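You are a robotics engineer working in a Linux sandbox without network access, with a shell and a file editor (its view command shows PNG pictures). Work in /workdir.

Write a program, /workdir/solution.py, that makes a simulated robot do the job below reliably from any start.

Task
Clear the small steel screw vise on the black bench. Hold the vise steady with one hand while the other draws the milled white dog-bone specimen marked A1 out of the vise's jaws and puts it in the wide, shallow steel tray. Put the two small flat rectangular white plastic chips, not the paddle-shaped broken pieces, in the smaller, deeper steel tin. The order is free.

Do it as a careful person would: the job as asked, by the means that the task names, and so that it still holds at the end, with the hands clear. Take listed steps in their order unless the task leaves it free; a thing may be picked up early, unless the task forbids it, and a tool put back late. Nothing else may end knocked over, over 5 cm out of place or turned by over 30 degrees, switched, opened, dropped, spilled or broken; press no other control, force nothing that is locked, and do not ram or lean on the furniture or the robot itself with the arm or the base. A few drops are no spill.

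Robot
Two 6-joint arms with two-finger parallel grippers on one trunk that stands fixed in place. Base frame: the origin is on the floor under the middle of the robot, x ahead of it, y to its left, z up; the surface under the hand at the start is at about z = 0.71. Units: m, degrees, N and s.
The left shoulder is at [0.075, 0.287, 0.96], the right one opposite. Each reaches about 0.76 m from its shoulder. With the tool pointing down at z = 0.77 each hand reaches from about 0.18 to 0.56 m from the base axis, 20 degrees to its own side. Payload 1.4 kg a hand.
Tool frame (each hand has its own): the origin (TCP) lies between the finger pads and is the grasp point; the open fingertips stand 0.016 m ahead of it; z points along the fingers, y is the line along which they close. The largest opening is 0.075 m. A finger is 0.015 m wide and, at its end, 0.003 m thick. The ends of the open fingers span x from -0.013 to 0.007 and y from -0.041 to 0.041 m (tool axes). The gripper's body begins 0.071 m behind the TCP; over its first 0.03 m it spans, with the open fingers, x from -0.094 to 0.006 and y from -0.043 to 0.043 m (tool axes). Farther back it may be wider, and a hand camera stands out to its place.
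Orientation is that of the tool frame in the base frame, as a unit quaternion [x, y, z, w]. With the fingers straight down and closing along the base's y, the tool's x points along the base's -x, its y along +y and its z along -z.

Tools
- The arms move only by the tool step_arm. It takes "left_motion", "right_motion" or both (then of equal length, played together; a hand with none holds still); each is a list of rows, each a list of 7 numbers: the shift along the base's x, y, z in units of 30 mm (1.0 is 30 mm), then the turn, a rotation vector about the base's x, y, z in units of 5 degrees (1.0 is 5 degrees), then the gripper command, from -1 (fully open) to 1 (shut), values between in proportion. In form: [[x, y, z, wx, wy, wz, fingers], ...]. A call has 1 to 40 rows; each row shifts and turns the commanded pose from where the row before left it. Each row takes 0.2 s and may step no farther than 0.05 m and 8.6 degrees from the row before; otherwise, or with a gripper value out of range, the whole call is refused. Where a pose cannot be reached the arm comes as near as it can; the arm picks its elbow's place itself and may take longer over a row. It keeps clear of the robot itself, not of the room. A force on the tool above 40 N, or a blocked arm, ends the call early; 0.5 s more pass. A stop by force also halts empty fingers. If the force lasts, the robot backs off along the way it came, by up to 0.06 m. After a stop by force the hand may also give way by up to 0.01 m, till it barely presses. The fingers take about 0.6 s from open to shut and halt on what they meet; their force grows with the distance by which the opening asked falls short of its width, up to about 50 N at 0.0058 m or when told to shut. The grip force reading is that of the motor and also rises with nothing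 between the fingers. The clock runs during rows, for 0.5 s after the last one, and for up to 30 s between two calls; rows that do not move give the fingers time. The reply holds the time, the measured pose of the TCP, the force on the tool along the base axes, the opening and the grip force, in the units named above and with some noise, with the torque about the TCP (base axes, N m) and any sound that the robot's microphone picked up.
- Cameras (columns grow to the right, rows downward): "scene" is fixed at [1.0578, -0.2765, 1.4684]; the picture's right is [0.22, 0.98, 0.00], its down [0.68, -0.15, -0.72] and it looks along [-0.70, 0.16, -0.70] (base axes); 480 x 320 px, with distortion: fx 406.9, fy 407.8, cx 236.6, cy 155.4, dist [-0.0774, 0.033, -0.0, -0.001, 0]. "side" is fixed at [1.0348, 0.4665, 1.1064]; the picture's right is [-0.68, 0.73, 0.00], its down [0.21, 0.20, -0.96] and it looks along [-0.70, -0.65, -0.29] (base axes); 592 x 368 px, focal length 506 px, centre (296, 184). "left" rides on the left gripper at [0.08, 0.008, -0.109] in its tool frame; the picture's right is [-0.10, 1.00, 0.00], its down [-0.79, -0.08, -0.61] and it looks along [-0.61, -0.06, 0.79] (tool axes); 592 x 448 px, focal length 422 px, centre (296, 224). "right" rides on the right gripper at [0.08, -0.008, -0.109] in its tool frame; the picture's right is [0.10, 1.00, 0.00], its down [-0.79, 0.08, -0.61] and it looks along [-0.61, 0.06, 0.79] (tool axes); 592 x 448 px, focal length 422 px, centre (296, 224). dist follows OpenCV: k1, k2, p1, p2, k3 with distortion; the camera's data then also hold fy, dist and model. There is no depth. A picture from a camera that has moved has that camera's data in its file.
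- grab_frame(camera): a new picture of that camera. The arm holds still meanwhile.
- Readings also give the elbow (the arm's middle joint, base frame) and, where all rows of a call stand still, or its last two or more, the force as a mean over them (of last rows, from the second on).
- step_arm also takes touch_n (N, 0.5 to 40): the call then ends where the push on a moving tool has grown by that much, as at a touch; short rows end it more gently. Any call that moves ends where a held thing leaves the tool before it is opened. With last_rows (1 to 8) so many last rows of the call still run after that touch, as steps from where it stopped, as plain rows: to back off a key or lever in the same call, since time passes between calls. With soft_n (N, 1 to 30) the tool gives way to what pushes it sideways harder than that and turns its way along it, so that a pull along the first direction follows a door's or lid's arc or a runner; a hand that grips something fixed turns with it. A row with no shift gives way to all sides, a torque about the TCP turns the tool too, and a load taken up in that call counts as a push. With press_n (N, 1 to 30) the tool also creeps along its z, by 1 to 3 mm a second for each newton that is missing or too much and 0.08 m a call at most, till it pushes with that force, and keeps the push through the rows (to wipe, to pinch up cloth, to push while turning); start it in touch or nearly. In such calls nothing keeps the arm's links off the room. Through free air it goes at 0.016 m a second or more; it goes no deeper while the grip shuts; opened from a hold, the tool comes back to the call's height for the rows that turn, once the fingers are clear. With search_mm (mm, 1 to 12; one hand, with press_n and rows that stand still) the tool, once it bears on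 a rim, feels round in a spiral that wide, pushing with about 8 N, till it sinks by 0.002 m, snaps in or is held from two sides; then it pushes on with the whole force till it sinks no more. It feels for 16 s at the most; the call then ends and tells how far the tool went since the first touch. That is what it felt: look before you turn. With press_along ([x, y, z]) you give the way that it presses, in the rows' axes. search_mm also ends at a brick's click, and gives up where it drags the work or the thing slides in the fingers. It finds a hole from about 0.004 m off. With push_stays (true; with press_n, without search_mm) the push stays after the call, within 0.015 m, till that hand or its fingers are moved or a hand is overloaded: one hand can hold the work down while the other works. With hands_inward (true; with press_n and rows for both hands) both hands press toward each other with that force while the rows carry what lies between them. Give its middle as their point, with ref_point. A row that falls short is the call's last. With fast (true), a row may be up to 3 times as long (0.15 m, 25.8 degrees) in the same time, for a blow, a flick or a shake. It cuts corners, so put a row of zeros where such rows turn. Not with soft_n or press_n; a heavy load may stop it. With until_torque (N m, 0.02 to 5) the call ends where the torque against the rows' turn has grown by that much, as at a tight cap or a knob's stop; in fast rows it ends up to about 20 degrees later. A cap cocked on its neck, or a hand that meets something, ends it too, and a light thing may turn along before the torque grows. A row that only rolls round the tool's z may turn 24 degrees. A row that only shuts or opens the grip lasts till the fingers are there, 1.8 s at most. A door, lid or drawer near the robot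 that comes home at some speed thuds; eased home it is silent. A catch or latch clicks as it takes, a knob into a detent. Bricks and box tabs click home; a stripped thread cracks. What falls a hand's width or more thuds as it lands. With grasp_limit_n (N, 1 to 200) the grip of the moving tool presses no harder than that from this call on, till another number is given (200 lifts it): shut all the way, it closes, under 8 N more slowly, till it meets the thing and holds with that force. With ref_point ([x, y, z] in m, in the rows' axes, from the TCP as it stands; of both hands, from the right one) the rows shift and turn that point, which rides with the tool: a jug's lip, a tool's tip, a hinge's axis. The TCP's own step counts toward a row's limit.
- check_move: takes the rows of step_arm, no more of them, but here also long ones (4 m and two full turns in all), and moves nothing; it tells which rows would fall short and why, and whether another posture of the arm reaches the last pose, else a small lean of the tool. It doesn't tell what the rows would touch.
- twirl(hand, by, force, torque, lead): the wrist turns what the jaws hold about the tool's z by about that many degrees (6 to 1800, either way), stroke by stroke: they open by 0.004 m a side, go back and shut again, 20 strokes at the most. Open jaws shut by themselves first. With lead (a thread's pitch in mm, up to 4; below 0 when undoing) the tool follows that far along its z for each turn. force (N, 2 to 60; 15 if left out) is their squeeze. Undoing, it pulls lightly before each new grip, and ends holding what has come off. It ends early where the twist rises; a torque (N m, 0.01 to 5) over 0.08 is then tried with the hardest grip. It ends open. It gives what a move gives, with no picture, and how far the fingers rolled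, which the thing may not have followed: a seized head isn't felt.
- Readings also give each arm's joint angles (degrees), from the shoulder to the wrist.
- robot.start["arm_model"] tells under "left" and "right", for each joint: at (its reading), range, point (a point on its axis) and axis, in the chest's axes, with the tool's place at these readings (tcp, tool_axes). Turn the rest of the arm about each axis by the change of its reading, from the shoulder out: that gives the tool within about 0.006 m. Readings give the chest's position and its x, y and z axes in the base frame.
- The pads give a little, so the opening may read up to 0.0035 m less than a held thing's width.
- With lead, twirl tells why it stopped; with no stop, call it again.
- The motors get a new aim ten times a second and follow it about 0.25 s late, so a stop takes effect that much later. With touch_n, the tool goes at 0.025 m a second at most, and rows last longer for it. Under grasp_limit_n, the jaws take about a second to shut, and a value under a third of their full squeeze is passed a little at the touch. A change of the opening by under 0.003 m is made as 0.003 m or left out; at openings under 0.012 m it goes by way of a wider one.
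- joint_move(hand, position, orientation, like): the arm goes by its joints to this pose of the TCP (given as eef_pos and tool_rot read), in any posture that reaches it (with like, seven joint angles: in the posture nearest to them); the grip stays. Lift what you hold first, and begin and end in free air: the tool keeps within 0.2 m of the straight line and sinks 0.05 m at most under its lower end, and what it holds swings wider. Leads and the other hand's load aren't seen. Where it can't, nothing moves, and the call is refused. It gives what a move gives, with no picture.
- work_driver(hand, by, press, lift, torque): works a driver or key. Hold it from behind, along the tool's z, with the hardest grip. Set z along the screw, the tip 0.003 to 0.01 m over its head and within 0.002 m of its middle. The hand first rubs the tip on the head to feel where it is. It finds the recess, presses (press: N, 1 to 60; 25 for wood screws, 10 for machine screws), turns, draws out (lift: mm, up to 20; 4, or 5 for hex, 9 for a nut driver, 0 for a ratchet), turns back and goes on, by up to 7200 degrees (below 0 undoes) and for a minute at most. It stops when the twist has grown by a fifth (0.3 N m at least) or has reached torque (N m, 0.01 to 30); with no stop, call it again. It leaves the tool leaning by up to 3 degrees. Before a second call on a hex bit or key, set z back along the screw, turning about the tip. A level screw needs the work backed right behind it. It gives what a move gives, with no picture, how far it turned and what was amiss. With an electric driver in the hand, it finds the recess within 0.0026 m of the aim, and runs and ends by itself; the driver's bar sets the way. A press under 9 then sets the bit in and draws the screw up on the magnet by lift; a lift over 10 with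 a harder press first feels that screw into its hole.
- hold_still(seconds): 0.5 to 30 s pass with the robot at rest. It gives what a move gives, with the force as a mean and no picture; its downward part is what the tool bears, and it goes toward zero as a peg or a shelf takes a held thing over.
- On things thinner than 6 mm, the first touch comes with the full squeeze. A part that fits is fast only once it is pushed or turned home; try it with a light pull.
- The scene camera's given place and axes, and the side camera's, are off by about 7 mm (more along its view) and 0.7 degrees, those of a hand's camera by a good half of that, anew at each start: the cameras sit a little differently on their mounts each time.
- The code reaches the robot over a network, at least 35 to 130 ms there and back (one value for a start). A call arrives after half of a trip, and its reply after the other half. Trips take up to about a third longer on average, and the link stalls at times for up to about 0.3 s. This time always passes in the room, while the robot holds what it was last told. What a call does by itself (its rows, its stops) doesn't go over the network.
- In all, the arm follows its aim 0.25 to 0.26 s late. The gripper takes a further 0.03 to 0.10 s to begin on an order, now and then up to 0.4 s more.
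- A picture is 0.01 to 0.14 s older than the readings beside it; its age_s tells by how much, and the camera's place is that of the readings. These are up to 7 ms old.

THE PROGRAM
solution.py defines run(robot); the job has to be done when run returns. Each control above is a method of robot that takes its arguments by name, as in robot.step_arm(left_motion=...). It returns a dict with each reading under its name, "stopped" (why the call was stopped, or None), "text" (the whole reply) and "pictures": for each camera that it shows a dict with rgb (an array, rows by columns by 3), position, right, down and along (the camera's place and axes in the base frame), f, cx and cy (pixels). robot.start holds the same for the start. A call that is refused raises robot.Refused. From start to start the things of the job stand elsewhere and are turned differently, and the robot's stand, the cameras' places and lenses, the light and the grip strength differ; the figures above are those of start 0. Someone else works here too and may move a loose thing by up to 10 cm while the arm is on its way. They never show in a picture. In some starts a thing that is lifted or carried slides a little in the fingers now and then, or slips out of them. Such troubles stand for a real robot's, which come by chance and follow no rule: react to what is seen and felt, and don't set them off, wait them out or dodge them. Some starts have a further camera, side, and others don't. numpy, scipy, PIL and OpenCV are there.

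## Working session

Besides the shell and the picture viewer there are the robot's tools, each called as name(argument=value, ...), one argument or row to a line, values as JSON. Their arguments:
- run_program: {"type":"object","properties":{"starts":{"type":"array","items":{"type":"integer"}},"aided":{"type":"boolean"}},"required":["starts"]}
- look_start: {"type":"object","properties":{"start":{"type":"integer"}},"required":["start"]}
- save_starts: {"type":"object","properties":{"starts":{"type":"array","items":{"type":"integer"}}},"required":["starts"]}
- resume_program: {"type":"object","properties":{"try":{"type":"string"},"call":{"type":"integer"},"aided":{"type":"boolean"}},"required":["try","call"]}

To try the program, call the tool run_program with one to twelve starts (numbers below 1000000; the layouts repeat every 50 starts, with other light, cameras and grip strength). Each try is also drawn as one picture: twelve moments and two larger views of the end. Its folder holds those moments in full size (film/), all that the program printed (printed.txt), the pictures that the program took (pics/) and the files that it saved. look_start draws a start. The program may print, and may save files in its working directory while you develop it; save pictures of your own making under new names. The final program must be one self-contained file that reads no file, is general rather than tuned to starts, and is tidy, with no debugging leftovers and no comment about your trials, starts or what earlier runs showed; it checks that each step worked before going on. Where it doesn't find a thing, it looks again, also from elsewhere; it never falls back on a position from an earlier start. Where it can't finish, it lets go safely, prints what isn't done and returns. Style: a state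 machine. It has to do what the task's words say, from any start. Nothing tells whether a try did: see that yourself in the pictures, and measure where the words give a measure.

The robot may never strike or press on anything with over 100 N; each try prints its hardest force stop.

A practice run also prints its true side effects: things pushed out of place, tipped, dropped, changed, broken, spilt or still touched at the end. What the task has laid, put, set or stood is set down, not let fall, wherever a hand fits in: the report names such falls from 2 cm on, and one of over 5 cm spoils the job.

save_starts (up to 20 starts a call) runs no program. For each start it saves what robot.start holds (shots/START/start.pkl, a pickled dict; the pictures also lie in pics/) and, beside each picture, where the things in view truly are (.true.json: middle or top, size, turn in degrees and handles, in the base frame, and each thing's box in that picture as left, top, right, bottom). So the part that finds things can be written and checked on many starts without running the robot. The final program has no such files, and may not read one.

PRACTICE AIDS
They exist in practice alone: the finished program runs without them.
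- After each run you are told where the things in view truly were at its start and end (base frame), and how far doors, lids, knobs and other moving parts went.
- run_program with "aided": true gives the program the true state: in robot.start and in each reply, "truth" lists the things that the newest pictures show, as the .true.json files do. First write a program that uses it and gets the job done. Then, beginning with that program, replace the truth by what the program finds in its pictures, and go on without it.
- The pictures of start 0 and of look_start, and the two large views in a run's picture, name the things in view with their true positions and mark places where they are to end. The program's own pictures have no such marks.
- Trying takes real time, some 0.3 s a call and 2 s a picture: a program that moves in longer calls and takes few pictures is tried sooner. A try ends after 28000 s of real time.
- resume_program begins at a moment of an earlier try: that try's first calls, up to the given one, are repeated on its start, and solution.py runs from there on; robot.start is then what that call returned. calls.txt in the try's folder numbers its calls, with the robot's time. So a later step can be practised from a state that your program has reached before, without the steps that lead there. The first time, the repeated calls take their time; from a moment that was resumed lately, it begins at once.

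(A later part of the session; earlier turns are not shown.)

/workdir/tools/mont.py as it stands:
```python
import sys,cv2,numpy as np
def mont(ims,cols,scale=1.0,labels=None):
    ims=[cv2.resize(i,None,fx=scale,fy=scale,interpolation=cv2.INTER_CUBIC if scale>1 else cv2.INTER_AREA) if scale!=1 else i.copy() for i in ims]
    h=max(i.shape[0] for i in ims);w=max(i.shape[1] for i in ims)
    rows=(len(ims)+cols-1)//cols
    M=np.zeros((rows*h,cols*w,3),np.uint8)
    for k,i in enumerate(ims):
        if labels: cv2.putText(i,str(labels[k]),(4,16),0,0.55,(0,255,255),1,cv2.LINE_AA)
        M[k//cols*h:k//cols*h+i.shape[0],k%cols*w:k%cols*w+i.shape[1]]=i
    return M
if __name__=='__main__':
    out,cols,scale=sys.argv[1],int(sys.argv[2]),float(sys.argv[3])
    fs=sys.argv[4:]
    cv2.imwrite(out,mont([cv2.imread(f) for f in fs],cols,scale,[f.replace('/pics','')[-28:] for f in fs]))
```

```bash
cd /workdir && cat src/e_plan.py src/f_move.py
```

```text
# ----------------------------------------------------------------------------------- planning

def handle(x, y, z, closing, skew, lean, width, depth, cost):
    """Where the pads may close on a thing: ranges of x, y and z (mm), the direction of closing and
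    how far the hand may be skewed and leant against it (degrees), the width there, how far the
    fingertips reach past the point (mm), and a cost that ranks the handles."""
    return [np.array([x, y, z, (-skew, skew), (-62, 62), (-lean, lean), (8, 20)]
                     + [(value, value) for value in (closing + flip, width, depth, cost)], float)
            for flip in (0, 180)]


HANDLES = {
    VISE: handle((22, 22), (50.5, 50.5), (31, 38), 0, 3, 4, 30, 8, 0.0)         # bracket's sides
    + handle((12, 32), (50.5, 50.5), (37, 40), 90, 5, 12, 8.6, 4, 0.6)          # bracket's faces
    + handle((21, 21), (-30, -30), (33, 37), 0, 90, 4, 24.6, 7, 0.1)            # post
    + handle((-30, -20), (2.5, 2.5), (30, 30), 90, 3, 40, 26, 6, 0.1)           # stem
    + handle((14, 14), (-49, 50), (10, 12), 0, 3, 4, 46, 4, 0.6),               # base plate
    CHIP: handle((-9, 9), (0, 0), (0, 0), 90, 22, 0, 18, 0, 0.0)
    + handle((0, 0), (-2, 2), (0, 0), 0, 14, 0, 30, 0, 0.3),
    LYING: handle((-45, -28), (0, 0), (0, 0), 90, 22, 0, 20, 0, 0.0)
    + handle((28, 45), (0, 0), (0, 0), 90, 22, 0, 20, 0, 0.0),
    **{shape: handle((-47, -27), (0, 0), (z + 2, z + 6), 90, 28, 22, 2, 6, 0.0)
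       + handle((27, 47), (0, 0), (z + 2, z + 6), 90, 28, 22, 2, 6, 0.0)
       for shape, z in ((STANDING, 10), (CLAMPED, 30))}}
UNFIT = 30.0
HOVER = 0.05
FLOOR = 0.004
MIDDLE = on_bench(np.array([0.44, 0.0, 0.0]))

Drag = namedtuple("Drag", "pose opening pull cost")


class Grip(namedtuple("Grip", "pose opening width cost")):
    def first(self):
        return Grip(pick(self.pose, 0), self.opening[0], self.width[0], self.cost[0])


def evolve(cost, samples, rng, rounds=10):
    """Random search in the unit cube that narrows down on its best samples; gives them, best first."""
    costs = cost(samples)
    for spread in np.geomspace(0.15, 0.015, rounds):
        best = np.argsort(costs)[:24]
        children = np.repeat(samples[best], 10, 0)
        children += spread * rng.normal(size=children.shape) * (rng.random(children.shape) < 0.6)
        children = np.clip(children, 0, 0.999)
        samples, costs = np.vstack([samples[best], children]), np.r_[costs[best], cost(children)]
    return samples[np.argsort(costs)]


def shortfall(value, wanted, least):
    """No cost above the wanted value, a cost of 3 at the least, and a prohibitive one below it."""
    lack = np.maximum(wanted - value, 0) / (wanted - least)
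    return 3 * np.minimum(lack, 1) ** 2 + (lack > 1) * (UNFIT + lack)


def separation(spheres, others, lift=0.0):
    """How near an arm comes to the other arm, on a way up by lift."""
    a, b = (np.float32(centres - BENCH * UP) for centres, _ in (spheres, others))
    squares = dot(a, a)[..., None] + dot(b, b)[..., None, :] - 2 * a @ np.swapaxes(b, -1, -2)
    below = b[..., None, :, 2] - a[..., 2:]
    squares += (below - np.clip(below, 0, lift)) ** 2 - below ** 2
    return (np.sqrt(np.maximum(squares, 0)) - np.float32(spheres[1][:, None] + others[1])).min((-1, -2))


def closeness(spheres, others):
    return shortfall(separation(spheres, others, 0.12), 0.045, 0.012)


def from_shoulder(hand, points):
    return np.linalg.norm((points - shoulder(hand))[..., :2], axis=-1)


def unlike(poses, near):
    """The cost of departing from an earlier choice."""
    if near is None:
        return 0
    return 3 * np.minimum(np.linalg.norm(turn_between(near.R, poses.R), axis=-1), 0.4)


class Planner:
    """Chooses hand poses that can be reached and that keep clear of everything."""

    def __init__(self, world):
        self.world = world
        self.rng = np.random.default_rng(0)
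        self.crowded_from = np.inf

    def gaps(self, centres, radii):
        """How far spheres are from the things."""
        gap = np.full(centres.shape[:-1], 0.05)
        low = centres[..., 2] - radii < BENCH + 0.075
        for thing in self.world.things():
            near = low & (np.abs(centres - thing.pose.p).max(-1) < thing.shape.radius + 0.07)
            gap[near] = np.minimum(gap[near], thing.distance(centres[near]) - (radii + 0 * gap)[near])
        return gap

    def pose_cost(self, hand, poses, opening, others=None):
        """What speaks against poses that the hand comes down to from above."""
        joints, spare = inverse(hand, poses)
        spare = np.minimum(spare, inverse(hand, shifted(poses, HOVER * UP))[1])
        cost = shortfall(spare, 0.025, 0.005) + 0.1 * joints[:, 5] ** 2
        good = np.flatnonzero(cost < UNFIT)
        cost[cost >= UNFIT] += 10 * UNFIT
        centres, radii = arm_spheres(hand, pick(poses, good), (opening + 0 * cost)[good])
        gap = np.min([self.gaps(centres + lift * UP, radii) for lift in (0, 0.015, 0.035)], 0)
        height = centres[..., 2] - radii - BENCH
        crowded = np.minimum(centres[..., 0] + radii - self.crowded_from, 0.1 - height)
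        cost[good] += (shortfall(gap[:, :FINGER_COUNT].min(1), 0.008, 0.001)
                       + shortfall(height[:, ABOVE_PADS].min(1), 0.012, 0.004)
                       + shortfall(np.minimum(gap, height)[:, FINGER_COUNT:].min(1), 0.02, 0.003)
                       + 100 * np.maximum(crowded[:, FINGER_COUNT:], 0).max(1))
        if others is not None:
            cost[good] += closeness((centres, radii), others)
        return cost

    def grips(self, hand, name, samples, others=None, near=None):
        """The grips on a thing that samples of the unit cube stand for."""
        thing = self.world.thing(name)
        flat = thing.shape in (CHIP, LYING)
        table = np.array(HANDLES[thing.shape])
        low, high = np.moveaxis(table[(samples[:, 0] * len(table)).astype(int)], -1, 0)
        values = low + (high - low) * np.pad(samples[:, 1:], ((0, 0), (0, 4)))
        x, y, z, skew, tilt, lean, play, closing, width, depth, rank = values.T
        R = thing.pose.R @ tool_turn((closing - 90 + skew) * DEG, tilt * DEG, lean * DEG)
        pad = np.c_[np.clip(tilt / 5, -4, 4) * flat, 0 * depth, 1000 * FINGERTIP - depth] / 1000
        poses = Pose(to_base(thing.pose, values[:, :3] / 1000) - (R @ pad[..., None])[..., 0], R)
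        opening = (width + play) / 1000
        cost = self.pose_cost(hand, poses, opening, others) + rank + unlike(poses, near)
        cost += (tilt / (45 if flat else 70)) ** 2 + ((20 - play) / 8) ** 2
        if thing.shape is not VISE:
            cost += (skew / 16) ** 2 + (lean / 16) ** 2
            cost += ((np.abs(x) - 33 * (thing.shape is not CHIP)) / 10) ** 2
        return Grip(poses, opening, width / 1000, cost)

    def grip(self, hand, name, others=None, near=None):
        """The best grip on a thing; with near, one like that pose is preferred."""
        def grips(samples):
            return self.grips(hand, name, samples, others, near)

        return grips(evolve(lambda v: grips(v).cost, self.rng.random((3000, 8)), self.rng)[:1]).first()

    def hold(self, hand, near=None):
        """A grip on the vise, chosen together with the other hand's grip on the specimen."""
        def holds(v):
            return self.grips(hand, "vise", v, near=near)

        def draws(v):
            return self.grips(OTHER[hand], "specimen", v)

        def cost(v):
            hold, draw = holds(v[:, :8]), draws(v[:, 8:])
            return hold.cost + draw.cost + closeness(arm_spheres(OTHER[hand], draw.pose, draw.opening),
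                                                     arm_spheres(hand, hold.pose, hold.opening))

        halves = []
        for grips in (holds, draws):
            samples = self.rng.random((8000, 8))
            costs = grips(samples).cost
            fit = np.argsort(costs)[:max(30, (costs < UNFIT).sum())]
            halves.append(samples[self.rng.choice(fit, 3000)])
        samples = np.hstack(halves)
        kinds = (samples[:, 0] * len(HANDLES[VISE])).astype(int)
        best = np.vstack([evolve(cost, samples[kinds == kind], self.rng, 3)[:24] for kind in set(kinds)])
        best = evolve(cost, best, self.rng, 14)[:1]
        return holds(best[:, :8])._replace(cost=cost(best)).first()

    def search(self, cost, low, high):
        """The best parameters within bounds (as a batch of one), and their cost."""
        def values(samples):
            return low + (high - low) * samples

        best = values(evolve(lambda v: cost(values(v)), self.rng.random((3000, len(low))), self.rng)[:1])
        return best, cost(best)[0]

    def setdown(self, hand, name, load, others, spared, near=None):
        """A hand pose that sets the load down inside a container, away from the spared points;
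        with no container named, on bare bench where the other hand can take it over."""
        opening, level = load.width + 0.012, BENCH + FLOOR * bool(name) + 0.004
        tips = np.array([(x, y * opening / 2, FINGERTIP) for x in (-0.006, 0.006) for y in (-1, 1)])
        if name:
            box = self.world.thing(name)
            frame, inner = box.pose, (box.shape.box_middle + box.shape.box_half).max(0)[:2] - 0.007
        else:
            frame, inner = MIDDLE, np.array([0.12, 0.12])

        def poses(v):
            R = tool_turn(v[:, 2], v[:, 3], v[:, 4])
            p = to_base(frame, v[:, :3] * [1, 1, 0]) - R @ load.points.mean(0)
            p[:, 2] = level - (np.vstack([load.points, tips]) @ R[:, 2].T).min(0)
            return Pose(p, R)

        def cost(v):
            candidates = poses(v)
            placed = to_base(candidates, load.points)
            total = self.pose_cost(hand, candidates, opening, others) + unlike(candidates, near)
            if name:
                total += shortfall((inner - np.abs(box.local(placed)[..., :2])).min((1, 2)), 0.02, 0.004)
            else:
                total += shortfall(self.world.room(placed).min(1), 0.045, 0.015)
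                total += 30 * np.maximum(from_shoulder(OTHER[hand], placed.mean(1)) - 0.45, 0)
            total += shortfall(level - placed[..., 2].mean(1), -0.011, -0.018)
            total += 6 * (1 - candidates.R[:, 2] @ load.up) + 0.3 * dot(v[:, :2], v[:, :2] / inner ** 2)
            for point in spared:
                total += 30 * np.maximum(0.035 - np.linalg.norm((placed.mean(1) - point)[:, :2], axis=1), 0)
            return total

        limits = np.r_[inner, np.pi, 62 * DEG, 30 * DEG]
        best, total = self.search(cost, -limits, limits)
        return Grip(pick(poses(best), 0), opening, load.width, total)

    def drag(self, hand, name, near=None):
        """Where shut fingertips can press on a thing to pull it into the open, and the pull."""
        thing = self.world.thing(name)
        top = thing.shape.box_middle[0] + thing.shape.box_half[0]
        outline = to_base(thing.pose, thing.shape.points[::3])
        spots = np.maximum(top[:2] - 0.005, 0)

        def poses(v):
            R = tool_turn(v[:, 2], v[:, 3], v[:, 4])
            spot = to_base(thing.pose, np.c_[v[:, :2], top[2] + 0.003 + 0 * v[:, 0]])
            tip = np.outer(np.clip(0.02 * v[:, 3], -0.006, 0.006), [1, 0, 0]) + FINGERTIP * UP
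            return Pose(spot - (R @ tip[..., None])[..., 0], R)

        def cost(v):
            start, pull = poses(v), heading(v[:, 5]) * v[:, 6:]
            total = unlike(start, near) + dot(v[:, 3:5], v[:, 3:5]) + dot(v[:, :2], v[:, :2] / top[:2] ** 2)
            total += np.max([self.pose_cost(hand, shifted(start, share * pull), 0.0)
                             for share in (0, 0.25, 0.6, 1)], 0)
            for other in self.world.things(name):
                least = min(other.distance(outline).min(), 0.003)
                gap = [other.distance(outline + share * pull[:, None]).min(1) for share in (0.25, 0.6, 1)]
                total += shortfall(np.min(gap, 0), least + 0.006, least - 0.001)
            end = thing.pose.p + pull
            total += 100 * np.maximum(0.035 - self.world.room(end), 0) + 10 * v[:, 6]
            return total + 40 * np.maximum(from_shoulder(hand, end) - 0.54, 0)

        limits = np.r_[spots, np.pi, 62 * DEG, 50 * DEG, np.pi]
        best, total = self.search(cost, np.r_[-limits, 0.03], np.r_[limits, 0.08])
        return Drag(pick(poses(best), 0), 0.0, heading(best[0, 5]) * best[0, 6], total)

    def viewpoint(self, hand, target, distance, bearing, others, load):
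        """A hand pose from which its camera sees a point steeply, or else slanting along a bearing."""
        own = np.arctan2(*(target - shoulder(hand))[1::-1])
        slant = 22 * DEG if bearing is None else 35 * DEG
        wanted = heading(own if bearing is None else bearing) * np.sin(slant) - UP * np.cos(slant)

        def poses(v):
            R = tool_turn(own + v[:, 0], v[:, 1], v[:, 2])
            return Pose(target - v[:, 3:] * (R @ CAMERA_AIM) - R @ CAMERA_PLACE[hand], R)

        def cost(v):
            candidates = poses(v)
            total = self.pose_cost(hand, candidates, WIDEST, others) + 10 * (v[:, 3] - distance)
            total += 6 * np.square(candidates.R @ CAMERA_AIM - wanted).sum(1) + dot(v[:, 1:3], v[:, 1:3])
            if load:
                total += 20 * (1 - candidates.R[:, 2] @ load.up)
                total += shortfall(to_base(candidates, load.points)[..., 2].min(1) - BENCH, 0.12, 0.1)
            return total + shortfall(candidates.p[:, 2] - BENCH, 0.14, 0.125)

        best, total = self.search(cost, np.r_[np.array([-100, -25, -25]) * DEG, distance],
                                  np.r_[np.array([100, 40, 25]) * DEG, distance + 0.15])
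        return pick(poses(best), 0) if total < UNFIT else None


# ------------------------------------------------------------------------------------- moving

CRUISE = BENCH + 0.135
PARKED = {hand: Pose(np.array([0.17, 0.52 * side, 0.93]), tool_turn(np.pi / 2 * side, 0.0, 0.0))
          for hand, side in SIDE.items()}
STILL = [0.0] * 6


class Setback(Exception):
    """A step did not work out and has to be tried anew."""


def alike(a, b, within):
    return (np.linalg.norm((a.p - b.p)[:2]) < within
            and np.linalg.norm(turn_between(a.R, b.R)) < 10 * DEG)


class Arms:
    """Moves the hands to true poses, allowing for the joints' errors and friction."""

    def __init__(self, robot, world):
        self.robot, self.world, self.reading = robot, world, robot.start
        self.asked = dict.fromkeys(HANDS, WIDEST)

    def joints(self, hand):
        R = Rotation.from_quat(self.reading[hand + "_tool_rot"]).as_matrix()
        return inverse(hand, Pose(np.array(self.reading[hand + "_eef_pos"], float), R))[0]

    def pose(self, hand):
        return forward(hand, self.joints(hand) + self.world.joint_error(hand))[0]

    def opening(self, hand):
        return self.reading[hand + "_grip_width"]

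    def grips_something(self, hand):
        return self.asked[hand] == 0 and self.opening(hand) > 0.0006

    def spheres(self, hand):
        return arm_spheres(hand, self.pose(hand), self.opening(hand))

    def view(self, camera):
        picture = self.robot.grab_frame(camera=camera)["pictures"][camera]
        return View(camera, picture, {hand: self.joints(hand) for hand in HANDS},
                    {hand: self.opening(hand) for hand in HANDS})

    def path(self, hand, start, end, pace):
        """Poses to command between two true poses: even in the joints, and never sagging."""
        first, last = (inverse(hand, pose)[0] - self.world.joint_error(hand) for pose in (start, end))
        last = np.clip(last, JOINT_LOW, JOINT_HIGH)
        for count in range(1, 200):
            path = forward(hand, np.linspace(first, last, count + 1))[0]
            line = np.linspace(path.p[0], path.p[-1], count + 1)
            path.p[:, 2] = np.maximum(path.p[:, 2], line[:, 2])
            if alike(start, end, 0.09):
                path = Pose(line, path.R)
            if np.linalg.norm(rows_of(path).reshape(-1, 3), axis=1).max() <= pace:
                break
        return path

    def play(self, rows, rest=1, **options):
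        """Plays rows for one or both hands, with the fingers as they were last asked."""
        length = max(map(len, rows.values())) + rest
        padded = {hand: [[*map(float, row), 1 - 2 * self.asked[hand] / WIDEST]
                         for row in [*own, *[STILL] * (length - len(own))]] for hand, own in rows.items()}
        for begin in range(0, length, 40):
            motions = {hand + "_motion": own[begin:begin + 40] for hand, own in padded.items()}
            try:
                self.reading = self.robot.step_arm(**motions, **options)
            except self.robot.Refused as refusal:
                raise Setback(f"a move was refused: {refusal}") from refusal
            if self.reading["stopped"]:
                raise Setback(f"a move was {self.reading['stopped']}")

    def fingers(self, hand, opening, **options):
        self.asked[hand] = float(opening)
        self.play({hand: []}, rest=3, **options)

    def slide(self, hand, goal, pace=0.65, **options):
        self.play({hand: rows_of(self.path(hand, self.pose(hand), goal, pace))}, **options)

    def settle(self, hand, goal, within):
        for _ in range(4):
            if np.linalg.norm(self.pose(hand).p - goal.p) < within:
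                return
            self.slide(hand, goal)

    def rise(self, hand):
        """Lifts the hand straight up to cruising height, the first part with care."""
        start = self.pose(hand)
        for step in (0.02, 0.04, 1, 1):
            height = self.pose(hand).p[2]
            if height > CRUISE - 0.012:
                return
            self.slide(hand, shifted(start, (min(height + step, CRUISE) - start.p[2]) * UP))

    def passes_clear(self, hand, start, end):
        """Whether the way between two poses keeps clear of the other arm."""
        joints = np.linspace(inverse(hand, start)[0], inverse(hand, end)[0], 25)
        spheres = arm_spheres(hand, forward(hand, joints)[0], max(self.opening(hand), self.asked[hand]))
        apart = separation(spheres, self.spheres(OTHER[hand]))
        return apart.min() > min(0.025, apart[0] - 0.003, apart[-1] - 0.003)

    def travel(self, hand, goal):
        """Takes a hand up, across above everything on the bench, and down to its goal."""
        self.rise(hand)
        start, above = self.pose(hand), shifted(goal, max(CRUISE - goal.p[2], 0) * UP)
        aside = [-0.04, 0.13 * SIDE[hand], 0.02]
        for stops in ([above], [shifted(start, aside), shifted(above, aside), above]):
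            if all(self.passes_clear(hand, *leg) for leg in zip([start] + stops, stops)):
                break
        else:
            raise Setback(f"the other arm is in the {hand} hand's way")
        for stop in stops:
            self.slide(hand, stop, 0.8 if self.grips_something(hand) else 1.4, rest=2)
        if goal.p[2] < CRUISE:
            self.slide(hand, goal, rest=2)

    def park(self, hand):
        if np.linalg.norm(self.pose(hand).p - PARKED[hand].p) > 0.08:
            self.travel(hand, PARKED[hand])

    def descend(self, hand, goal, touch=False):
        """Lowers the hand to a pose in shrinking steps; with touch, on until it rests on something.
        Tells whether it got there."""
        bottom = goal.p[2] - 0.012 * touch
        stalls = 0
        for _ in range(24):
            now = self.pose(hand)
            height, aside = now.p[2] - goal.p[2], np.linalg.norm((now.p - goal.p)[:2])
            if now.p[2] < bottom + 0.0015 and aside < 0.003 or stalls == (2 if height < 0.008 else 4):
                break
            step = np.clip(0.4 * height, 0.003, 0.015) * (aside < 0.002 + 0.15 * abs(height))
            aim = max(now.p[2] - step, bottom)
            self.slide(hand, shifted(goal, (aim - goal.p[2]) * UP))
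            stuck = now.p[2] - self.pose(hand).p[2] < 0.0007
            stalls = stalls + 1 if stuck and step else stalls * stuck
        error = self.pose(hand).p - goal.p
        return error[2] < 0.011 and np.linalg.norm(error[:2]) < 0.006


def rows_of(path):
    """The steps along a path in step_arm's units."""
    return np.c_[np.diff(path.p, axis=0) / 0.03, turn_between(path.R[:-1], path.R[1:]) / (5 * DEG)]
```

```bash
cd /workdir && cat src/g_job.py; cat tools/rec.py
```

```text
# ------------------------------------------------------------------------------------ the job

CONTAINER = {"specimen": "tray", "chip": "tin"}
USUAL_HAND = {"specimen": "right", "chip": "left"}
LOOK_DISTANCE = {"tray": 0.38, "tin": 0.33, "vise": 0.3, "specimen": 0.28, "chip": 0.27}
GENTLE_GRIP, FIRM_GRIP = 20, 200
MOST_TRIES, MOST_SETBACKS = 8, 24

# A thing in the fingers: its corners and which way is up in the tool's frame, its width between
# the pads, and the hand's pose when it was gripped.
Load = namedtuple("Load", "points up width origin")


def kind_of(name):
    return name.split()[0]


def bearings(kind, hand):
    """Directions to look along, best first. Something that stands on edge shows only from aside."""
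    degrees = (-60, -85, 20) if kind == "specimen" else (None, -65, 30)
    return [angle and angle * DEG * SIDE[hand] for angle in degrees]


def as_load(thing, pose, width):
    """A thing as it sits in the hand once the fingers have squared and centred it."""
    signs = np.array(list(np.ndindex(2, 2, 2))) * 2 - 1
    corners = to_base(thing.pose, thing.shape.box_middle + thing.shape.box_half * signs)
    axes = np.vstack([thing.pose.R.T, -thing.pose.R.T]) @ pose.R
    square = turn(np.cross(axes[axes[:, 1].argmax()], [0, 1, 0]))
    points = ((corners - pose.p) @ pose.R - [0, 0, 0.01]) @ square.T + [0, 0, 0.01]
    return Load(points - points.mean(0) * [0, 1, 0], square @ pose.R[2], width, pose)


class Job:
    """The state machine. Each state is a method that returns the next one."""

    def __init__(self, robot):
        cameras = list(robot.start["pictures"])
        self.fixed_cameras = [camera for camera in cameras if camera not in HANDS]
        self.world = World(cameras)
        self.arms = Arms(robot, self.world)
        self.planner = Planner(self.world)
        self.left_to_do = Counter(specimen=1, chip=2)
        self.tries = Counter()
        self.seen_by = {hand: set() for hand in HANDS}
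        self.unsearched = GRID[:0, 0]
        self.kind = self.name = self.hand = self.holder = self.load = None
        self.drawn = False
        self.put_at = []

    def run(self):
        state, setbacks = self.calibrate, 0
        while state and setbacks < MOST_SETBACKS + 4:
            try:
                state = state()
            except Setback as trouble:
                print(f"Setback: {trouble}.")
                setbacks += 1
                if setbacks >= MOST_SETBACKS:
                    self.tries.update(dict.fromkeys(CONTAINER, MOST_TRIES))
                state = self.recover
        for kind, count in self.left_to_do.items():
            if count:
                print(f"Not done: {count} {kind} still to be put in the {CONTAINER[kind]}.")

    # Looking

    def picture(self, hand):
        """Takes a picture with a hand's camera; gives the names of the things that it shows."""
        wanted = {"tray", "tin", "vise", "chip"}
        if self.left_to_do["specimen"] and not (self.load and self.kind == "specimen"):
            wanted.add("specimen")
        view = self.arms.view(hand)
        seen = self.world.observe(view, wanted)
        self.seen_by[hand] |= seen
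        self.unsearched = self.unsearched[~self.world.covers(view, self.unsearched)]
        return seen

    def look(self, hand, target, kind, attempt=0):
        """Takes a picture of a place from where a thing of that kind shows well."""
        if OTHER[hand] != self.holder:
            self.arms.park(OTHER[hand])
        pose = self.planner.viewpoint(hand, target, LOOK_DISTANCE[kind], bearings(kind, hand)[attempt],
                                      self.arms.spheres(OTHER[hand]), self.load)
        if pose is None:
            return set()
        if not self.load:
            self.arms.rise(hand)
            self.arms.asked[hand] = WIDEST
        self.arms.travel(hand, pose)
        return self.picture(hand)

    def overview(self, kinds):
        for camera in self.fixed_cameras:
            self.world.observe(self.arms.view(camera), kinds)

    def known(self, kind):
        """The things of a kind that a hand's camera has seen."""
        return [name for name in self.world.shapes
                if kind_of(name) == kind and any(name in seen for seen in self.seen_by.values())]

    def find(self, kind, hand):
        """Searches for a thing: where it was last seen, then ever farther from there."""
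        if kind not in CONTAINER and kind not in self.world.shapes:
            self.overview({kind})
        hint = self.world.last_seen.get(kind, np.array([0.52, 0.1 * SIDE[hand], BENCH]))
        for attempt in range(3):
            self.unsearched = GRID[14:80:7, 20:-15:7].reshape(-1, 3)
            target, looker = hint, hand
            for _ in range(12):
                if self.known(kind):
                    return
                self.look(looker, target, kind, attempt)
                self.unsearched = self.unsearched[np.linalg.norm(self.unsearched - target, axis=1) > 0.03]
                if not len(self.unsearched):
                    break
                target = self.unsearched[np.linalg.norm(self.unsearched - hint, axis=1).argmin()]
                alone = self.holder or self.load
                looker = hand if alone or target[1] * SIDE[hand] > -0.12 else OTHER[hand]
        if not self.known(kind):
            raise Setback(f"no {kind} was found")

    def confirm(self, hand, name):
        """Whether a hand's camera sees a thing from one of the usual directions."""
        for attempt in range(3):
            if name in self.world.shapes and name in self.look(
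                    hand, self.world.thing(name).pose.p, kind_of(name), attempt):
                return True
        return False

    def approach(self, hand, name, plan):
        """Hovers over the pose that plan(near) gives, looks and plans again till that stays put."""
        if name not in self.seen_by[hand]:
            self.confirm(hand, name)
        goal, confirmed = None, False
        for _ in range(5):
            if name not in self.world.shapes:
                raise Setback(f"the {kind_of(name)} is no longer where it was")
            last, goal = goal, plan(goal.pose if goal else None)
            if goal.cost >= UNFIT:
                raise Setback(f"the {hand} hand has no way to the {kind_of(name)}")
            hover = shifted(goal.pose, (HOVER + 0.03 * bool(self.load)) * UP)
            if not self.load:
                self.arms.asked[hand] = goal.opening
            if not alike(self.arms.pose(hand), hover, 0.025):
                self.arms.travel(hand, hover)
            self.arms.slide(hand, hover, rest=2)
            if confirmed and alike(last.pose, goal.pose, 0.02):
                self.arms.settle(hand, hover, 0.005)
                return goal
            confirmed = name in self.picture(hand) or self.confirm(hand, name)
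            if not confirmed:
                self.world.forget(name)
        raise Setback(f"the {kind_of(name)} does not stay put")

    # Gripping

    def lower(self, hand, pose, touch=False):
        if not self.arms.descend(hand, pose, touch):
            raise Setback(f"the {hand} hand did not get down to its place")

    def close_on(self, hand, name, width, tolerance):
        self.arms.fingers(hand, 0.0, grasp_limit_n=GENTLE_GRIP)
        if not self.arms.grips_something(hand) or abs(self.arms.opening(hand) - width + 0.0007) > tolerance:
            raise Setback(f"the {hand} hand's fingers did not close on the {kind_of(name)}")

    def release(self, hand):
        """Opens a hand just enough to let go, and lifts it."""
        if self.arms.grips_something(hand):
            self.arms.fingers(hand, min(self.arms.opening(hand) + 0.013, WIDEST))
        if hand == self.hand:
            self.load = None
        self.arms.rise(hand)
        if hand == self.holder:
            self.holder = None

    def set_down(self, pose):
        """Lowers the load, checks that it is still held, and lets go; gives where it lies."""
        self.lower(self.hand, pose)
        if not self.arms.grips_something(self.hand):
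            raise Setback(f"the {self.kind} is no longer in the fingers")
        return to_base(self.arms.pose(self.hand), self.load.points).mean(0) * [1, 1, 0] + BENCH * UP

    def free_the_holder(self):
        """Takes the hand on the vise away, with the working hand out of its way."""
        if self.holder:
            holder = self.holder
            self.arms.rise(self.hand)
            pose = self.arms.pose(self.hand)
            if separation(self.arms.spheres(holder), self.arms.spheres(self.hand), 0.15) < 0.05:
                self.arms.slide(self.hand, shifted(pose, [-0.03, 0.15 * SIDE[self.hand], 0]))
            self.release(holder)
            self.arms.park(holder)

    # States

    def calibrate(self):
        """Checks the hands' cameras against the fingers and gets an overview."""
        for hand in HANDS:
            for yaw in (0, 25, 50):
                swing = turn(yaw * DEG * SIDE[hand] * UP)
                self.arms.travel(hand, Pose(PARKED[hand].p - [yaw / 1000, 0, 0], swing @ PARKED[hand].R))
                if self.world.calibrate(self.arms.view(hand)):
                    break
        self.overview({"tray", "tin", "vise"})
        return self.choose

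    def choose(self):
        """Picks what to do next; what has given trouble waits for the rest."""
        kinds = [kind for kind in CONTAINER if self.left_to_do[kind] and self.tries[kind] < MOST_TRIES]
        if not kinds:
            return self.finish
        self.kind = min(kinds, key=lambda kind: self.tries[kind] // 3)
        self.tries[self.kind] += 1
        return self.locate

    def locate(self):
        """Finds the thing, its container and the vise."""
        hand = USUAL_HAND[self.kind]
        self.find(CONTAINER[self.kind], hand)
        if "vise" not in self.world.shapes:
            self.find("vise", hand)
        if "specimen" not in self.world.last_seen:
            vise = self.world.thing("vise").pose
            self.world.last_seen["specimen"] = vise.p + 0.08 * vise.R[:, 0]
            self.planner.crowded_from = vise.p[0] + 0.1
        self.find(self.kind, hand)
        if self.kind == "specimen" and not self.drawn:
            self.find("tin", OTHER[hand])
            self.find("vise", OTHER[hand])
        return self.assign

    def assign(self):
        """Picks the hand and the means: a grip if possible, else a drag into the open first."""
        usual, best = USUAL_HAND[self.kind], (UNFIT, None, None, None)
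        grip, dear = (self.take, 4) if self.drawn or self.kind == "chip" else (self.hold_vise, 14)
        for state, hand, extra in ((grip, usual, 0), (self.drag, usual, dear),
                                   (grip, OTHER[usual], 10), (self.drag, OTHER[usual], dear + 5)):
            extra += 2 * self.tries[state, hand]
            for name in self.known(self.kind) if extra < best[0] else []:
                if state == self.hold_vise:
                    plan = self.planner.hold(OTHER[hand])
                else:
                    plan = (self.planner.drag if state == self.drag else self.planner.grip)(hand, name)
                if plan.cost < UNFIT and (not best[1] or plan.cost + extra < best[0]):
                    best = (plan.cost + extra, state, hand, name)
        _, state, hand, name = best
        if not state:
            for name in self.known(self.kind):
                self.world.forget(name)
            raise Setback(f"neither hand can get at the {self.kind}")
        self.hand, self.name = hand, name
        self.tries[state, hand] += 1
        return state

    def drag(self):
        """Presses a fingertip on a thing that cannot be gripped and pulls it into the open."""
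        hand, name = self.hand, self.name
        self.arms.park(OTHER[hand])
        drag = self.approach(hand, name, lambda near: self.planner.drag(hand, name, near))
        self.lower(hand, drag.pose, touch=True)
        self.world.last_seen[self.kind] = self.world.thing(name).pose.p + drag.pull
        self.world.forget(name)
        self.arms.slide(hand, shifted(self.arms.pose(hand), drag.pull), 0.15, press_n=3, press_along=[0, 0, -1])
        return self.let_go

    def hold_vise(self):
        """The other hand takes hold of the vise's body, leaving room for the one that draws."""
        holder = OTHER[self.hand]

        def plan(near):
            if "specimen" not in self.world.shapes:
                raise Setback("the specimen is no longer where it was")
            return self.planner.hold(holder, near)

        self.arms.park(self.hand)
        grip = self.approach(holder, "vise", plan)
        self.lower(holder, grip.pose)
        self.close_on(holder, "vise", grip.width, 0.005)
        self.holder = holder
        return self.take

    def take(self):
        """Grips the chosen thing and draws it up and clear."""
        hand, name = self.hand, self.name
        if not self.holder:
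            self.arms.park(OTHER[hand])
        others = self.arms.spheres(OTHER[hand])
        grip = self.approach(hand, name, lambda near: self.planner.grip(hand, name, others, near))
        thing = self.world.thing(name)
        self.world.last_seen[self.kind] = thing.pose.p
        self.world.forget(name)
        self.lower(hand, grip.pose, touch=not thing.shape.upright)
        self.close_on(hand, name, grip.width, 0.0015)
        if not thing.shape.upright:
            self.arms.fingers(hand, 0.0, grasp_limit_n=FIRM_GRIP)
        self.load = as_load(thing, self.arms.pose(hand), grip.width)
        self.tries["put"] = 0
        self.arms.rise(hand)
        if not self.arms.grips_something(hand):
            raise Setback(f"the {self.kind} did not come up with the hand")
        self.drawn |= self.kind == "specimen"
        return self.put

    def put(self):
        """Sets the held thing down inside its container."""
        hand, box = self.hand, CONTAINER[self.kind]

        def plan(near):
            return self.planner.setdown(hand, box, self.load, self.arms.spheres(OTHER[hand]), self.put_at, near)

        self.find(box, hand)
        if hand != USUAL_HAND[self.kind] or plan(None).cost > 5:
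            self.free_the_holder()
            if plan(None).cost >= UNFIT:
                return self.hand_over
        self.put_at.append(self.set_down(self.approach(hand, box, plan).pose))
        self.left_to_do[self.kind] -= 1
        self.tries = Counter({kind: self.tries[kind] for kind in CONTAINER if kind != self.kind})
        self.world.last_seen.pop(self.kind)
        return self.let_go

    def hand_over(self):
        """Sets the held thing down on bare bench, for the hand that can reach its container."""
        hand = self.hand
        self.look(hand, MIDDLE.p, "tin")
        goal = self.planner.setdown(hand, None, self.load, self.arms.spheres(OTHER[hand]), [])
        if goal.cost >= UNFIT:
            raise Setback(f"there is no room to hand the {self.kind} over")
        self.arms.travel(hand, shifted(goal.pose, HOVER * UP))
        self.world.last_seen[self.kind] = self.set_down(goal.pose)
        return self.let_go

    def put_back(self):
        """Returns the held thing to where it was taken from."""
        self.arms.travel(self.hand, shifted(self.load.origin, HOVER * UP))
        self.arms.descend(self.hand, self.load.origin)
        return self.let_go

    def let_go(self):
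        """Frees both hands and lifts them, the working hand first."""
        if self.hand:
            self.release(self.hand)
        self.free_the_holder()
        for hand in HANDS:
            self.release(hand)
        return self.choose

    def recover(self):
        """After a setback, what is still held is set down; anything else begins anew."""
        if self.load and self.arms.grips_something(self.hand):
            self.tries["put"] += 1
            if self.tries["put"] < 6:
                return self.put if self.tries["put"] < 3 else self.put_back
        elif self.load:
            self.world.last_seen[self.kind] = self.arms.pose(self.hand).p * [1, 1, 0] + BENCH * UP
        return self.let_go

    def finish(self):
        for hand in HANDS:
            self.arms.park(hand)


def run(robot):
    Job(robot).run()


# ---- dev recorder
import pickle,time,traceback,functools
np.set_printoptions(precision=3,suppress=True,linewidth=220)
_F=open('dev.txt','w');_LOG=[];_IM=[];_S={'clock':0,'n':0}
def _p(*a):print(*a,file=_F,flush=True)
_KIND={'lower grip':'vise','steel sample tray':'tray','scrap tin':'tin','plastic offcut':'chip','dog-bone specimen':'specimen'}
def _tp(T):
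    out=[]
    for t in T or []:
        k=_KIND.get(t['name'])
        if not k:continue
        c=np.array(t['centre'][:2]);y=t['yaw']*DEG
        if k=='vise':y+=np.pi/2
        if k=='specimen':
            o=[u for u in T if u['name']=='specimen half']
            if o:d=np.array(o[0]['centre'][:2])-c;y=np.arctan2(d[1],d[0]);c=c+d/2
            else:y=y+np.pi/2 if t['tilt']>45 else y+np.pi;c=c+.025*heading(np.array(y))[:2]
        out.append((k,np.r_[c,y]))
    return out
def _d(P):
    a=Rotation.from_matrix(P.R@np.diag([-1.,1,-1])).as_euler('ZXY')/DEG
    return '(%.0f %.0f %.1f y%.0f l%.0f t%.0f)'%(P.p[0]*1e3,P.p[1]*1e3,(P.p[2]-BENCH)*1e3,a[0],a[1],-a[2])
class _Rec:
    def __init__(s,robot):s.robot=robot;s.start=robot.start;s.Refused=robot.Refused;s.r=robot.start
    def step_arm(s,**k):
        r=s.r=s.robot.step_arm(**k);_S['n']+=1;_S['clock']=r['clock'];A=_S['job'].arms;old=A.reading;A.reading=r
        for h in HANDS:
            if h+'_motion' in k:
                m=np.array(k[h+'_motion']);_p('      #%d %.0fs %s n%d d%s -> %s w%.1f g%.0f F%s'%(_S['n'],r['clock'],h[0],len(m),np.round(m[:,:3].sum(0)*30,1),_d(A.pose(h)),r[h+'_grip_width']*1e3,r[h+'_gripper_force'],np.round(r[h+'_contact_force'])),r['stopped'] or '',r.get('sound') or '')
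        A.reading=old
        return r
    def grab_frame(s,camera):
        r=s.robot.grab_frame(camera=camera);_S['n']+=1;_S['pic']=r['pictures'][camera];_S['truth']=r.get('truth')
        _LOG.append(({k:v for k,v in s.r.items() if k not in('pictures','truth','arm_model')},camera,r['pictures'][camera],r.get('truth'),_S['n']));return r
    def __getattr__(s,n):return getattr(s.robot,n)
def _wrap(cls,name,after):
    f=getattr(cls,name)
    @functools.wraps(f)
    def g(self,*a,**k):
        t=time.time();r=f(self,*a,**k);after(self,r,a,time.time()-t);return r
    setattr(cls,name,g)
def _obs(w,seen,a,t):
    v=a[0];TP=_tp(_S['truth']);out=''
    for n in w.shapes:
        e=[(w.filter[n]-p) for k,p in TP if k==kind_of(n)];tag=n+{LYING:'L',CLAMPED:'C'}.get(w.shapes[n],'')
        if n in seen:
            out+=' '+tag+'[%.0f %.0f %.0f]'%(*w.filter[n][:2]*1e3,w.filter[n][2]/DEG)
            if e:e=min(e,key=lambda e:np.hypot(*e[:2]));out+='e(%.0f %.0f %.0f)'%(e[0]*1e3,e[1]*1e3,wrap(e[2],w.shapes[n].period)/DEG)
        else:out+=' -'+tag
    _p('   PIC %d #%d %s%s  %.1fs'%(len(_LOG)-1,_S['n'],v.name,out,t))
    im=np.ascontiguousarray(_S['pic']['rgb'][...,::-1]).copy();cam=w.camera(v)
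    for n in w.shapes:
        th=w.thing(n);o,sh=w.visible(v,th,n)
        for u in v.project(cam,to_base(th.pose,o[0]))[sh]:cv2.circle(im,(int(u[0]*8),int(u[1]*8)),7,(0,220,0) if n in seen else (0,0,255),-1,cv2.LINE_AA,3)
    cv2.putText(im,'%d %s #%d'%(len(_LOG)-1,v.name,_S['n']),(4,22),0,.8,(0,255,255),2);cv2.imwrite('o%02d.jpg'%(len(_LOG)-1),im)
_o=World.observe
def _observe(w,v,wanted):
    _LOG[-1]+=((w.filter.names.copy(),w.filter.mean.copy(),w.filter.cov.copy(),{n:[k for k in'VISE TRAY TIN CHIP STANDING LYING CLAMPED'.split() if globals()[k] is s][0] for n,s in w.shapes.items()},set(wanted)),);return _o(w,v,wanted)
World.observe=_observe
_wrap(World,'observe',_obs)
_wrap(World,'calibrate',lambda w,r,a,t:_p('   CAL',a[0].name,r,w.filter[a[0].name][:3]*1e3))
for _n in('grip','hold','setdown','drag'):
    _wrap(Planner,_n,lambda P,g,a,t,n=_n:_p('   PLAN',n,a[0],a[1] if n!='hold' else '',_d(g.pose),'w%s o%.0f c%.1f sp%.0f %.1fs'%(round(g.width*1e3) if n!='drag' else np.round(g.pull[:2]*1e3),g.opening*1e3,g.cost,inverse(a[0],g.pose)[1]*1e3,t)))
def _state(n):
    f=getattr(Job,n)
    @functools.wraps(f)
    def g(self):
        _p('STATE',n,self.name,self.hand,'#%d'%_S['n'])
        try:return f(self)
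        except Setback as e:_p('SETBACK',e);raise
    setattr(Job,n,g)
for _n in 'calibrate choose locate assign hold_vise take put put_back hand_over let_go recover finish drag inspect'.split():
    if hasattr(Job,_n):_state(_n)
def run(robot):
    job=_S['job']=Job(_Rec(robot))
    try:job.run()
    except Exception:_p(traceback.format_exc());print('CRASH',traceback.format_exc()[-300:])
    finally:pickle.dump(_LOG,open('log.pkl','wb'))
```

```bash
cd /workdir && grep -v '^      #' runs/015_start21/dev.txt | cut -c1-230 | head -90
```

```text
STATE calibrate None None #0
   CAL left True [-1.516  1.882  4.605]
   CAL right True [ 1.977 -0.1    7.299]
   PIC 2 #5 scene tray[475 -237 124]e(-1 0 1) vise[557 -3 -0]e(0 0 -0) tin[466 346 126]e(-1 3 -0)  0.5s
   PIC 3 #6 side tray[797 128 38]e(321 365 -85) -vise tin[464 338 126]e(-3 -5 -0)  0.3s
STATE choose None None #6
STATE locate None None #6
   PIC 4 #8 right -tray -vise -tin specimen[654 2 176]e(-15 5 1)  0.6s
   PIC 5 #10 right -tray -vise -tin -specimen  0.6s
   PIC 6 #13 left -tray -vise -tin -specimen chip 1[594 103 161]e(4 -2 -2)  1.5s
   PIC 7 #16 right -tray vise[551 -9 360]e(-6 -6 -0) -tin specimen[662 -9 176]e(-7 -6 1) -chip 1  0.3s
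   PIC 8 #19 left -tray vise[553 -11 -0]e(-4 -8 -0) -tin specimen[664 -11 176]e(-49 -48 -34) chip 2[458 89 80]e(-4 -8 0) chip 3[586 97 163]e(-4 -8 0)  0.4s
   PIC 9 #21 left -tray -vise -tin -specimen -chip 2 chip 3[586 97 163]e(-4 -8 0)  0.5s
   PIC 10 #24 right -tray vise[553 -11 -1]e(-4 -8 -1) -tin specimen[664 -11 176]e(-5 -8 1) -chip 2 -chip 3  0.2s
   PIC 11 #27 left -tray -vise -tin -specimen -chip 2 chip 3[586 97 163]e(-4 -8 0)  0.7s
   PIC 12 #29 left -tray -vise tin[463 336 126]e(-4 -7 -0) -specimen -chip 2 -chip 3  0.5s
   PIC 13 #32 right -tray -vise tin[464 336 125]e(-3 -7 -1) -specimen chip 2[457 91 80]e(-5 -6 -0) chip 3[585 98 163]e(-5 -7 -0)  0.6s
   PIC 14 #34 right -tray vise[551 -10 -1]e(-6 -7 -1) -tin specimen[663 -10 176]e(-6 -7 1) -chip 2 -chip 3  0.2s
   PIC 15 #36 right -tray vise[551 -9 -1]e(-6 -6 -1) tin[464 338 125]e(-3 -5 -1) specimen[663 -10 176]e(-6 -7 0) chip 2[457 92 80]e(-5 -5 -0) chip 3[584 98 163]e(-6 -7 -0)  0.2s
   PIC 16 #38 right -tray vise[551 -9 -1]e(-6 -6 -1) tin[464 338 125]e(-3 -5 -1) specimen[663 -10 176]e(-6 -7 1) -chip 2 -chip 3  0.3s
   PIC 17 #40 right vise[552 -9 -1]e(-5 -6 -1) -tin -specimen -chip 2 -chip 3  0.6s
   PIC 18 #43 left -vise -tin specimen[663 -9 175]e(-50 -47 -34) chip 2[457 91 80]e(-5 -6 -0) -chip 3  0.4s
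   PIC 19 #46 right vise[551 -9 -1]e(-6 -6 -1) -tin specimen[664 -10 176]e(-5 -7 1) chip 2[456 92 80]e(-6 -5 -0) -chip 3  0.2s
   PIC 20 #49 left vise[551 -9 -1]e(-6 -6 -1) -tin specimen[663 -9 175]e(-6 -7 -1) -chip 2 chip 3[585 98 163]e(-5 -7 0)  0.2s
   PIC 21 #52 right -vise -tin specimen[662 -10 176]e(-7 -7 1) chip 2[456 92 80]e(-6 -5 -0) -chip 3  0.4s
   PIC 22 #55 left vise[551 -10 -1]e(-6 -7 -1) -tin specimen[661 -10 175]e(-7 -7 -1) chip 2[456 90 80]e(-6 -7 -0) chip 3[584 98 163]e(-6 -7 -0)  0.3s
   PIC 23 #57 left -vise tin[463 337 126]e(-4 -6 -0) specimen[661 -10 175]e(-8 -7 -1) -chip 2 chip 3[583 98 163]e(-7 -7 -0)  0.3s
   PIC 24 #59 left vise[550 -10 -0]e(-7 -7 -0) tin[463 336 126]e(-4 -7 -0) specimen[662 -10 175]e(-7 -7 -1) -chip 2 chip 3[583 98 163]e(-7 -7 0)  0.2s
   PIC 25 #62 right -vise -tin specimen[661 -10 176]e(-8 -8 -0) -chip 2 -chip 3  0.4s
   PIC 26 #64 right vise[550 -10 -1]e(-7 -7 -1) tin[463 336 125]e(-4 -7 -1) specimen[662 -11 176]e(-7 -8 1) chip 2[456 91 80]e(-6 -6 -0) -chip 3  0.2s
   PIC 27 #67 left -vise tin[463 336 125]e(-4 -7 -1) -specimen -chip 2 -chip 3  0.6s
   PIC 28 #70 right -vise -tin specimen[662 -11 176]e(-7 -8 0) -chip 2 -chip 3  0.3s
   PIC 29 #72 right vise[550 -11 -0]e(-7 -8 -0) -tin specimen[662 -11 175]e(-7 -9 -1) -chip 2 -chip 3  0.2s
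   PIC 30 #74 right vise[551 -11 -0]e(-6 -8 -0) -tin specimen[663 -12 175]e(-6 -9 -0) -chip 2 -chip 3  0.2s
   PIC 31 #77 left -vise -tin -specimen -chip 2 -chip 3  0.6s
   PIC 32 #80 right vise[550 -11 -0]e(-7 -8 -0) -tin specimen[664 -11 175]e(-5 -8 0) -chip 2 -chip 3  0.2s
   PIC 33 #83 left -vise -tin -specimen -chip 2 -chip 3  0.6s
   PIC 34 #86 right -vise -tin specimen[663 -11 176]e(-6 -8 0) -chip 2 -chip 3  0.3s
   PIC 35 #88 right vise[550 -10 -1]e(-7 -7 -1) -tin specimen[663 -11 175]e(-6 -8 -1) chip 2[456 91 80]e(-6 -6 0) chip 3[584 98 163]e(-6 -7 -0)  0.3s
   PIC 36 #91 left -vise -tin -specimen -chip 2 -chip 3  0.5s
   PIC 37 #94 right vise[550 -10 -0]e(-7 -7 -0) -tin specimen[664 -11 175]e(-5 -8 -0) -chip 2 chip 3[584 97 162]e(-6 -8 -1)  0.3s
   PIC 38 #97 left vise[552 -11 -0]e(-5 -8 -0) tin[466 336 125]e(-1 -7 -1) specimen[664 -12 175]e(-5 -9 -1) -chip 2 chip 3[586 97 162]e(-4 -8 -1)  0.2s
   PIC 39 #100 right -vise -tin -specimen -chip 2 -chip 3  0.8s
SETBACK no tray was found
STATE recover None None #100
STATE let_go None None #100
STATE choose None None #100
STATE locate None None #100
   PIC 40 #101 scene -vise -tin -specimen -chip 2 -chip 3 tray[468 -244 123]e(-8 -7 0)  0.2s
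   PIC 41 #102 side -vise -tin -specimen -chip 2 -chip 3 tray[798 124 38]e(322 361 -85)  0.1s
   PIC 42 #104 right -vise -tin -specimen -chip 2 -chip 3 -tray  0.7s
   PIC 43 #107 left -vise -tin specimen[664 -12 175]e(-48 -49 -34) -chip 2 chip 3[586 96 163]e(-4 -9 -0) -tray  0.4s
   PIC 44 #110 right vise[553 -10 -1]e(-4 -7 -1) -tin specimen[665 -11 176]e(-4 -8 1) -chip 2 -chip 3 -tray  0.3s
   PIC 45 #113 left -vise -tin -specimen -chip 2 chip 3[586 97 163]e(-4 -8 -0) -tray  0.7s
   PIC 46 #115 left -vise -tin -specimen chip 2[458 90 79]e(-4 -7 -1) -chip 3 -tray chip 4[693 71 95]e(103 -34 -68)  0.8s
   PIC 47 #118 right vise[553 -9 -1]e(-4 -6 -1) -tin specimen[665 -10 176]e(-4 -7 1) -chip 2 -chip 3 -tray chip 4[695 67 95]e(105 -38 -68)  0.3s
   PIC 48 #121 left -vise -tin -specimen -chip 2 chip 3[586 97 163]e(-4 -8 -0) -tray -chip 4  0.7s
   PIC 49 #124 right vise[552 -10 -1]e(-5 -7 -1) -tin specimen[664 -10 176]e(-5 -7 1) -chip 2 -chip 3 -tray chip 4[695 67 95]e(105 -38 -68)  0.3s
   PIC 50 #126 right vise[552 -10 -1]e(-5 -7 -1) -tin specimen[665 -10 177]e(-4 -7 1) -chip 2 -chip 3 -tray chip 4[695 66 94]e(105 -39 -69)  0.3s
   PIC 51 #128 right -vise tin[466 336 125]e(-1 -7 -1) -specimen chip 2[457 90 80]e(-5 -7 -0) chip 3[586 96 162]e(-4 -9 -1) -tray -chip 4  0.8s
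   PIC 52 #131 left -vise tin[465 335 125]e(-2 -8 -1) -specimen -chip 2 -chip 3 -tray -chip 4  0.7s
   PIC 53 #134 right vise[552 -11 -1]e(-5 -8 -1) tin[465 335 125]e(-2 -8 -1) specimen[663 -12 176]e(-6 -9 0) chip 2[458 90 80]e(-4 -7 -0) chip 3[586 97 162]e(-4 -8 -1) -tray chip 4[694 65 94]e(104 -40 -69)  0.3s
   PIC 54 #136 right vise[552 -10 -1]e(-5 -7 -1) -tin -specimen -chip 2 -chip 3 -tray chip 4[695 65 94]e(105 -40 -69)  0.7s
   PIC 55 #138 right vise[552 -10 -1]e(-5 -7 -1) -tin -specimen -chip 2 -chip 3 chip 4[695 66 94]e(105 -39 -69)  0.7s
   PIC 56 #141 left -vise -tin specimen[663 -11 175]e(-49 -48 -35) chip 2[458 89 80]e(-4 -8 -0) -chip 3  0.4s
   PIC 57 #144 right vise[552 -11 -1]e(-5 -8 -1) -tin specimen[664 -11 176]e(-5 -8 1) chip 2[457 91 80]e(-5 -6 -0) -chip 3  0.3s
   PIC 58 #147 left vise[552 -11 -1]e(-5 -8 -1) -tin specimen[664 -11 175]e(-5 -8 -1) -chip 2 chip 3[585 97 162]e(-5 -8 -1)  0.3s
   PIC 59 #150 right -vise -tin specimen[663 -12 176]e(-6 -9 1) chip 2[457 91 79]e(-5 -6 -1) -chip 3  0.4s
   PIC 60 #153 left vise[551 -11 -1]e(-6 -8 -1) -tin specimen[663 -12 175]e(-6 -9 -1) chip 2[457 89 79]e(-5 -8 -1) chip 3[585 97 163]e(-5 -8 -0)  0.3s
   PIC 61 #155 left -vise tin[464 335 126]e(-3 -8 -0) specimen[662 -11 175]e(-7 -9 -1) -chip 2 chip 3[584 97 163]e(-6 -8 0)  0.3s
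   PIC 62 #157 left vise[551 -11 -1]e(-6 -8 -1) tin[464 335 126]e(-3 -8 -0) specimen[662 -11 175]e(-7 -8 -1) -chip 2 chip 3[584 97 163]e(-6 -8 0)  0.2s
   PIC 63 #160 right -vise -tin specimen[662 -12 176]e(-7 -9 -0) -chip 2 -chip 3  0.4s
   PIC 64 #163 left -vise tin[464 335 126]e(-3 -8 -0) -specimen -chip 2 -chip 3  0.6s
   PIC 65 #166 right vise[551 -12 -1]e(-6 -9 -1) tin[464 335 125]e(-3 -8 -1) specimen[662 -12 176]e(-7 -9 1) chip 2[457 90 80]e(-5 -7 0) -chip 3  0.2s
   PIC 66 #168 right -vise -tin specimen[662 -12 175]e(-7 -10 -1) -chip 2 -chip 3  0.3s
   PIC 67 #170 right vise[551 -11 -1]e(-6 -8 -1) -tin specimen[663 -13 175]e(-6 -10 -1) -chip 2 -chip 3  0.2s
   PIC 68 #173 left -vise -tin -specimen -chip 2 -chip 3  0.6s
   PIC 69 #176 right vise[551 -11 -1]e(-6 -8 -1) -tin specimen[663 -13 175]e(-6 -10 -0) -chip 2 -chip 3  0.2s
   PIC 70 #178 right vise[552 -11 -1]e(-5 -8 -1) -tin specimen[663 -13 175]e(-6 -10 -0) -chip 2 -chip 3  0.2s
   PIC 71 #181 left -vise -tin -specimen -chip 2 -chip 3  0.6s
   PIC 72 #183 left -vise -tin -specimen -chip 2 -chip 3  0.5s
   PIC 73 #186 right -vise -tin specimen[663 -13 175]e(-6 -10 -0) -chip 2 -chip 3  0.3s
   PIC 74 #188 right vise[551 -11 -1]e(-6 -8 -1) -tin specimen[663 -12 175]e(-6 -9 -1) -chip 2 chip 3[585 96 162]e(-5 -9 -1)  0.3s
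   PIC 75 #191 left -vise -tin -specimen -chip 2 -chip 3  0.5s
   PIC 76 #193 left vise[552 -12 -1]e(-5 -9 -1) tin[466 335 125]e(-1 -8 -1) specimen[664 -13 175]e(-5 -10 -1) -chip 2 chip 3[585 96 162]e(-5 -9 -1)  0.3s
   PIC 77 #196 right vise[551 -12 -1]e(-6 -9 -1) -tin specimen[664 -13 175]e(-5 -10 -0) -chip 2 chip 3[585 96 162]e(-5 -9 -1)  0.3s
SETBACK no tray was found
STATE recover None None #196
STATE let_go None None #196
STATE choose None None #196
```

```bash
cd /workdir && python3 tools/mont.py v/a.png 2 1.0 runs/015_start21/o03.jpg runs/015_start21/o02.jpg runs/015_start21/o46.jpg runs/015_start21/o47.jpg
```

```text
(no output)
```

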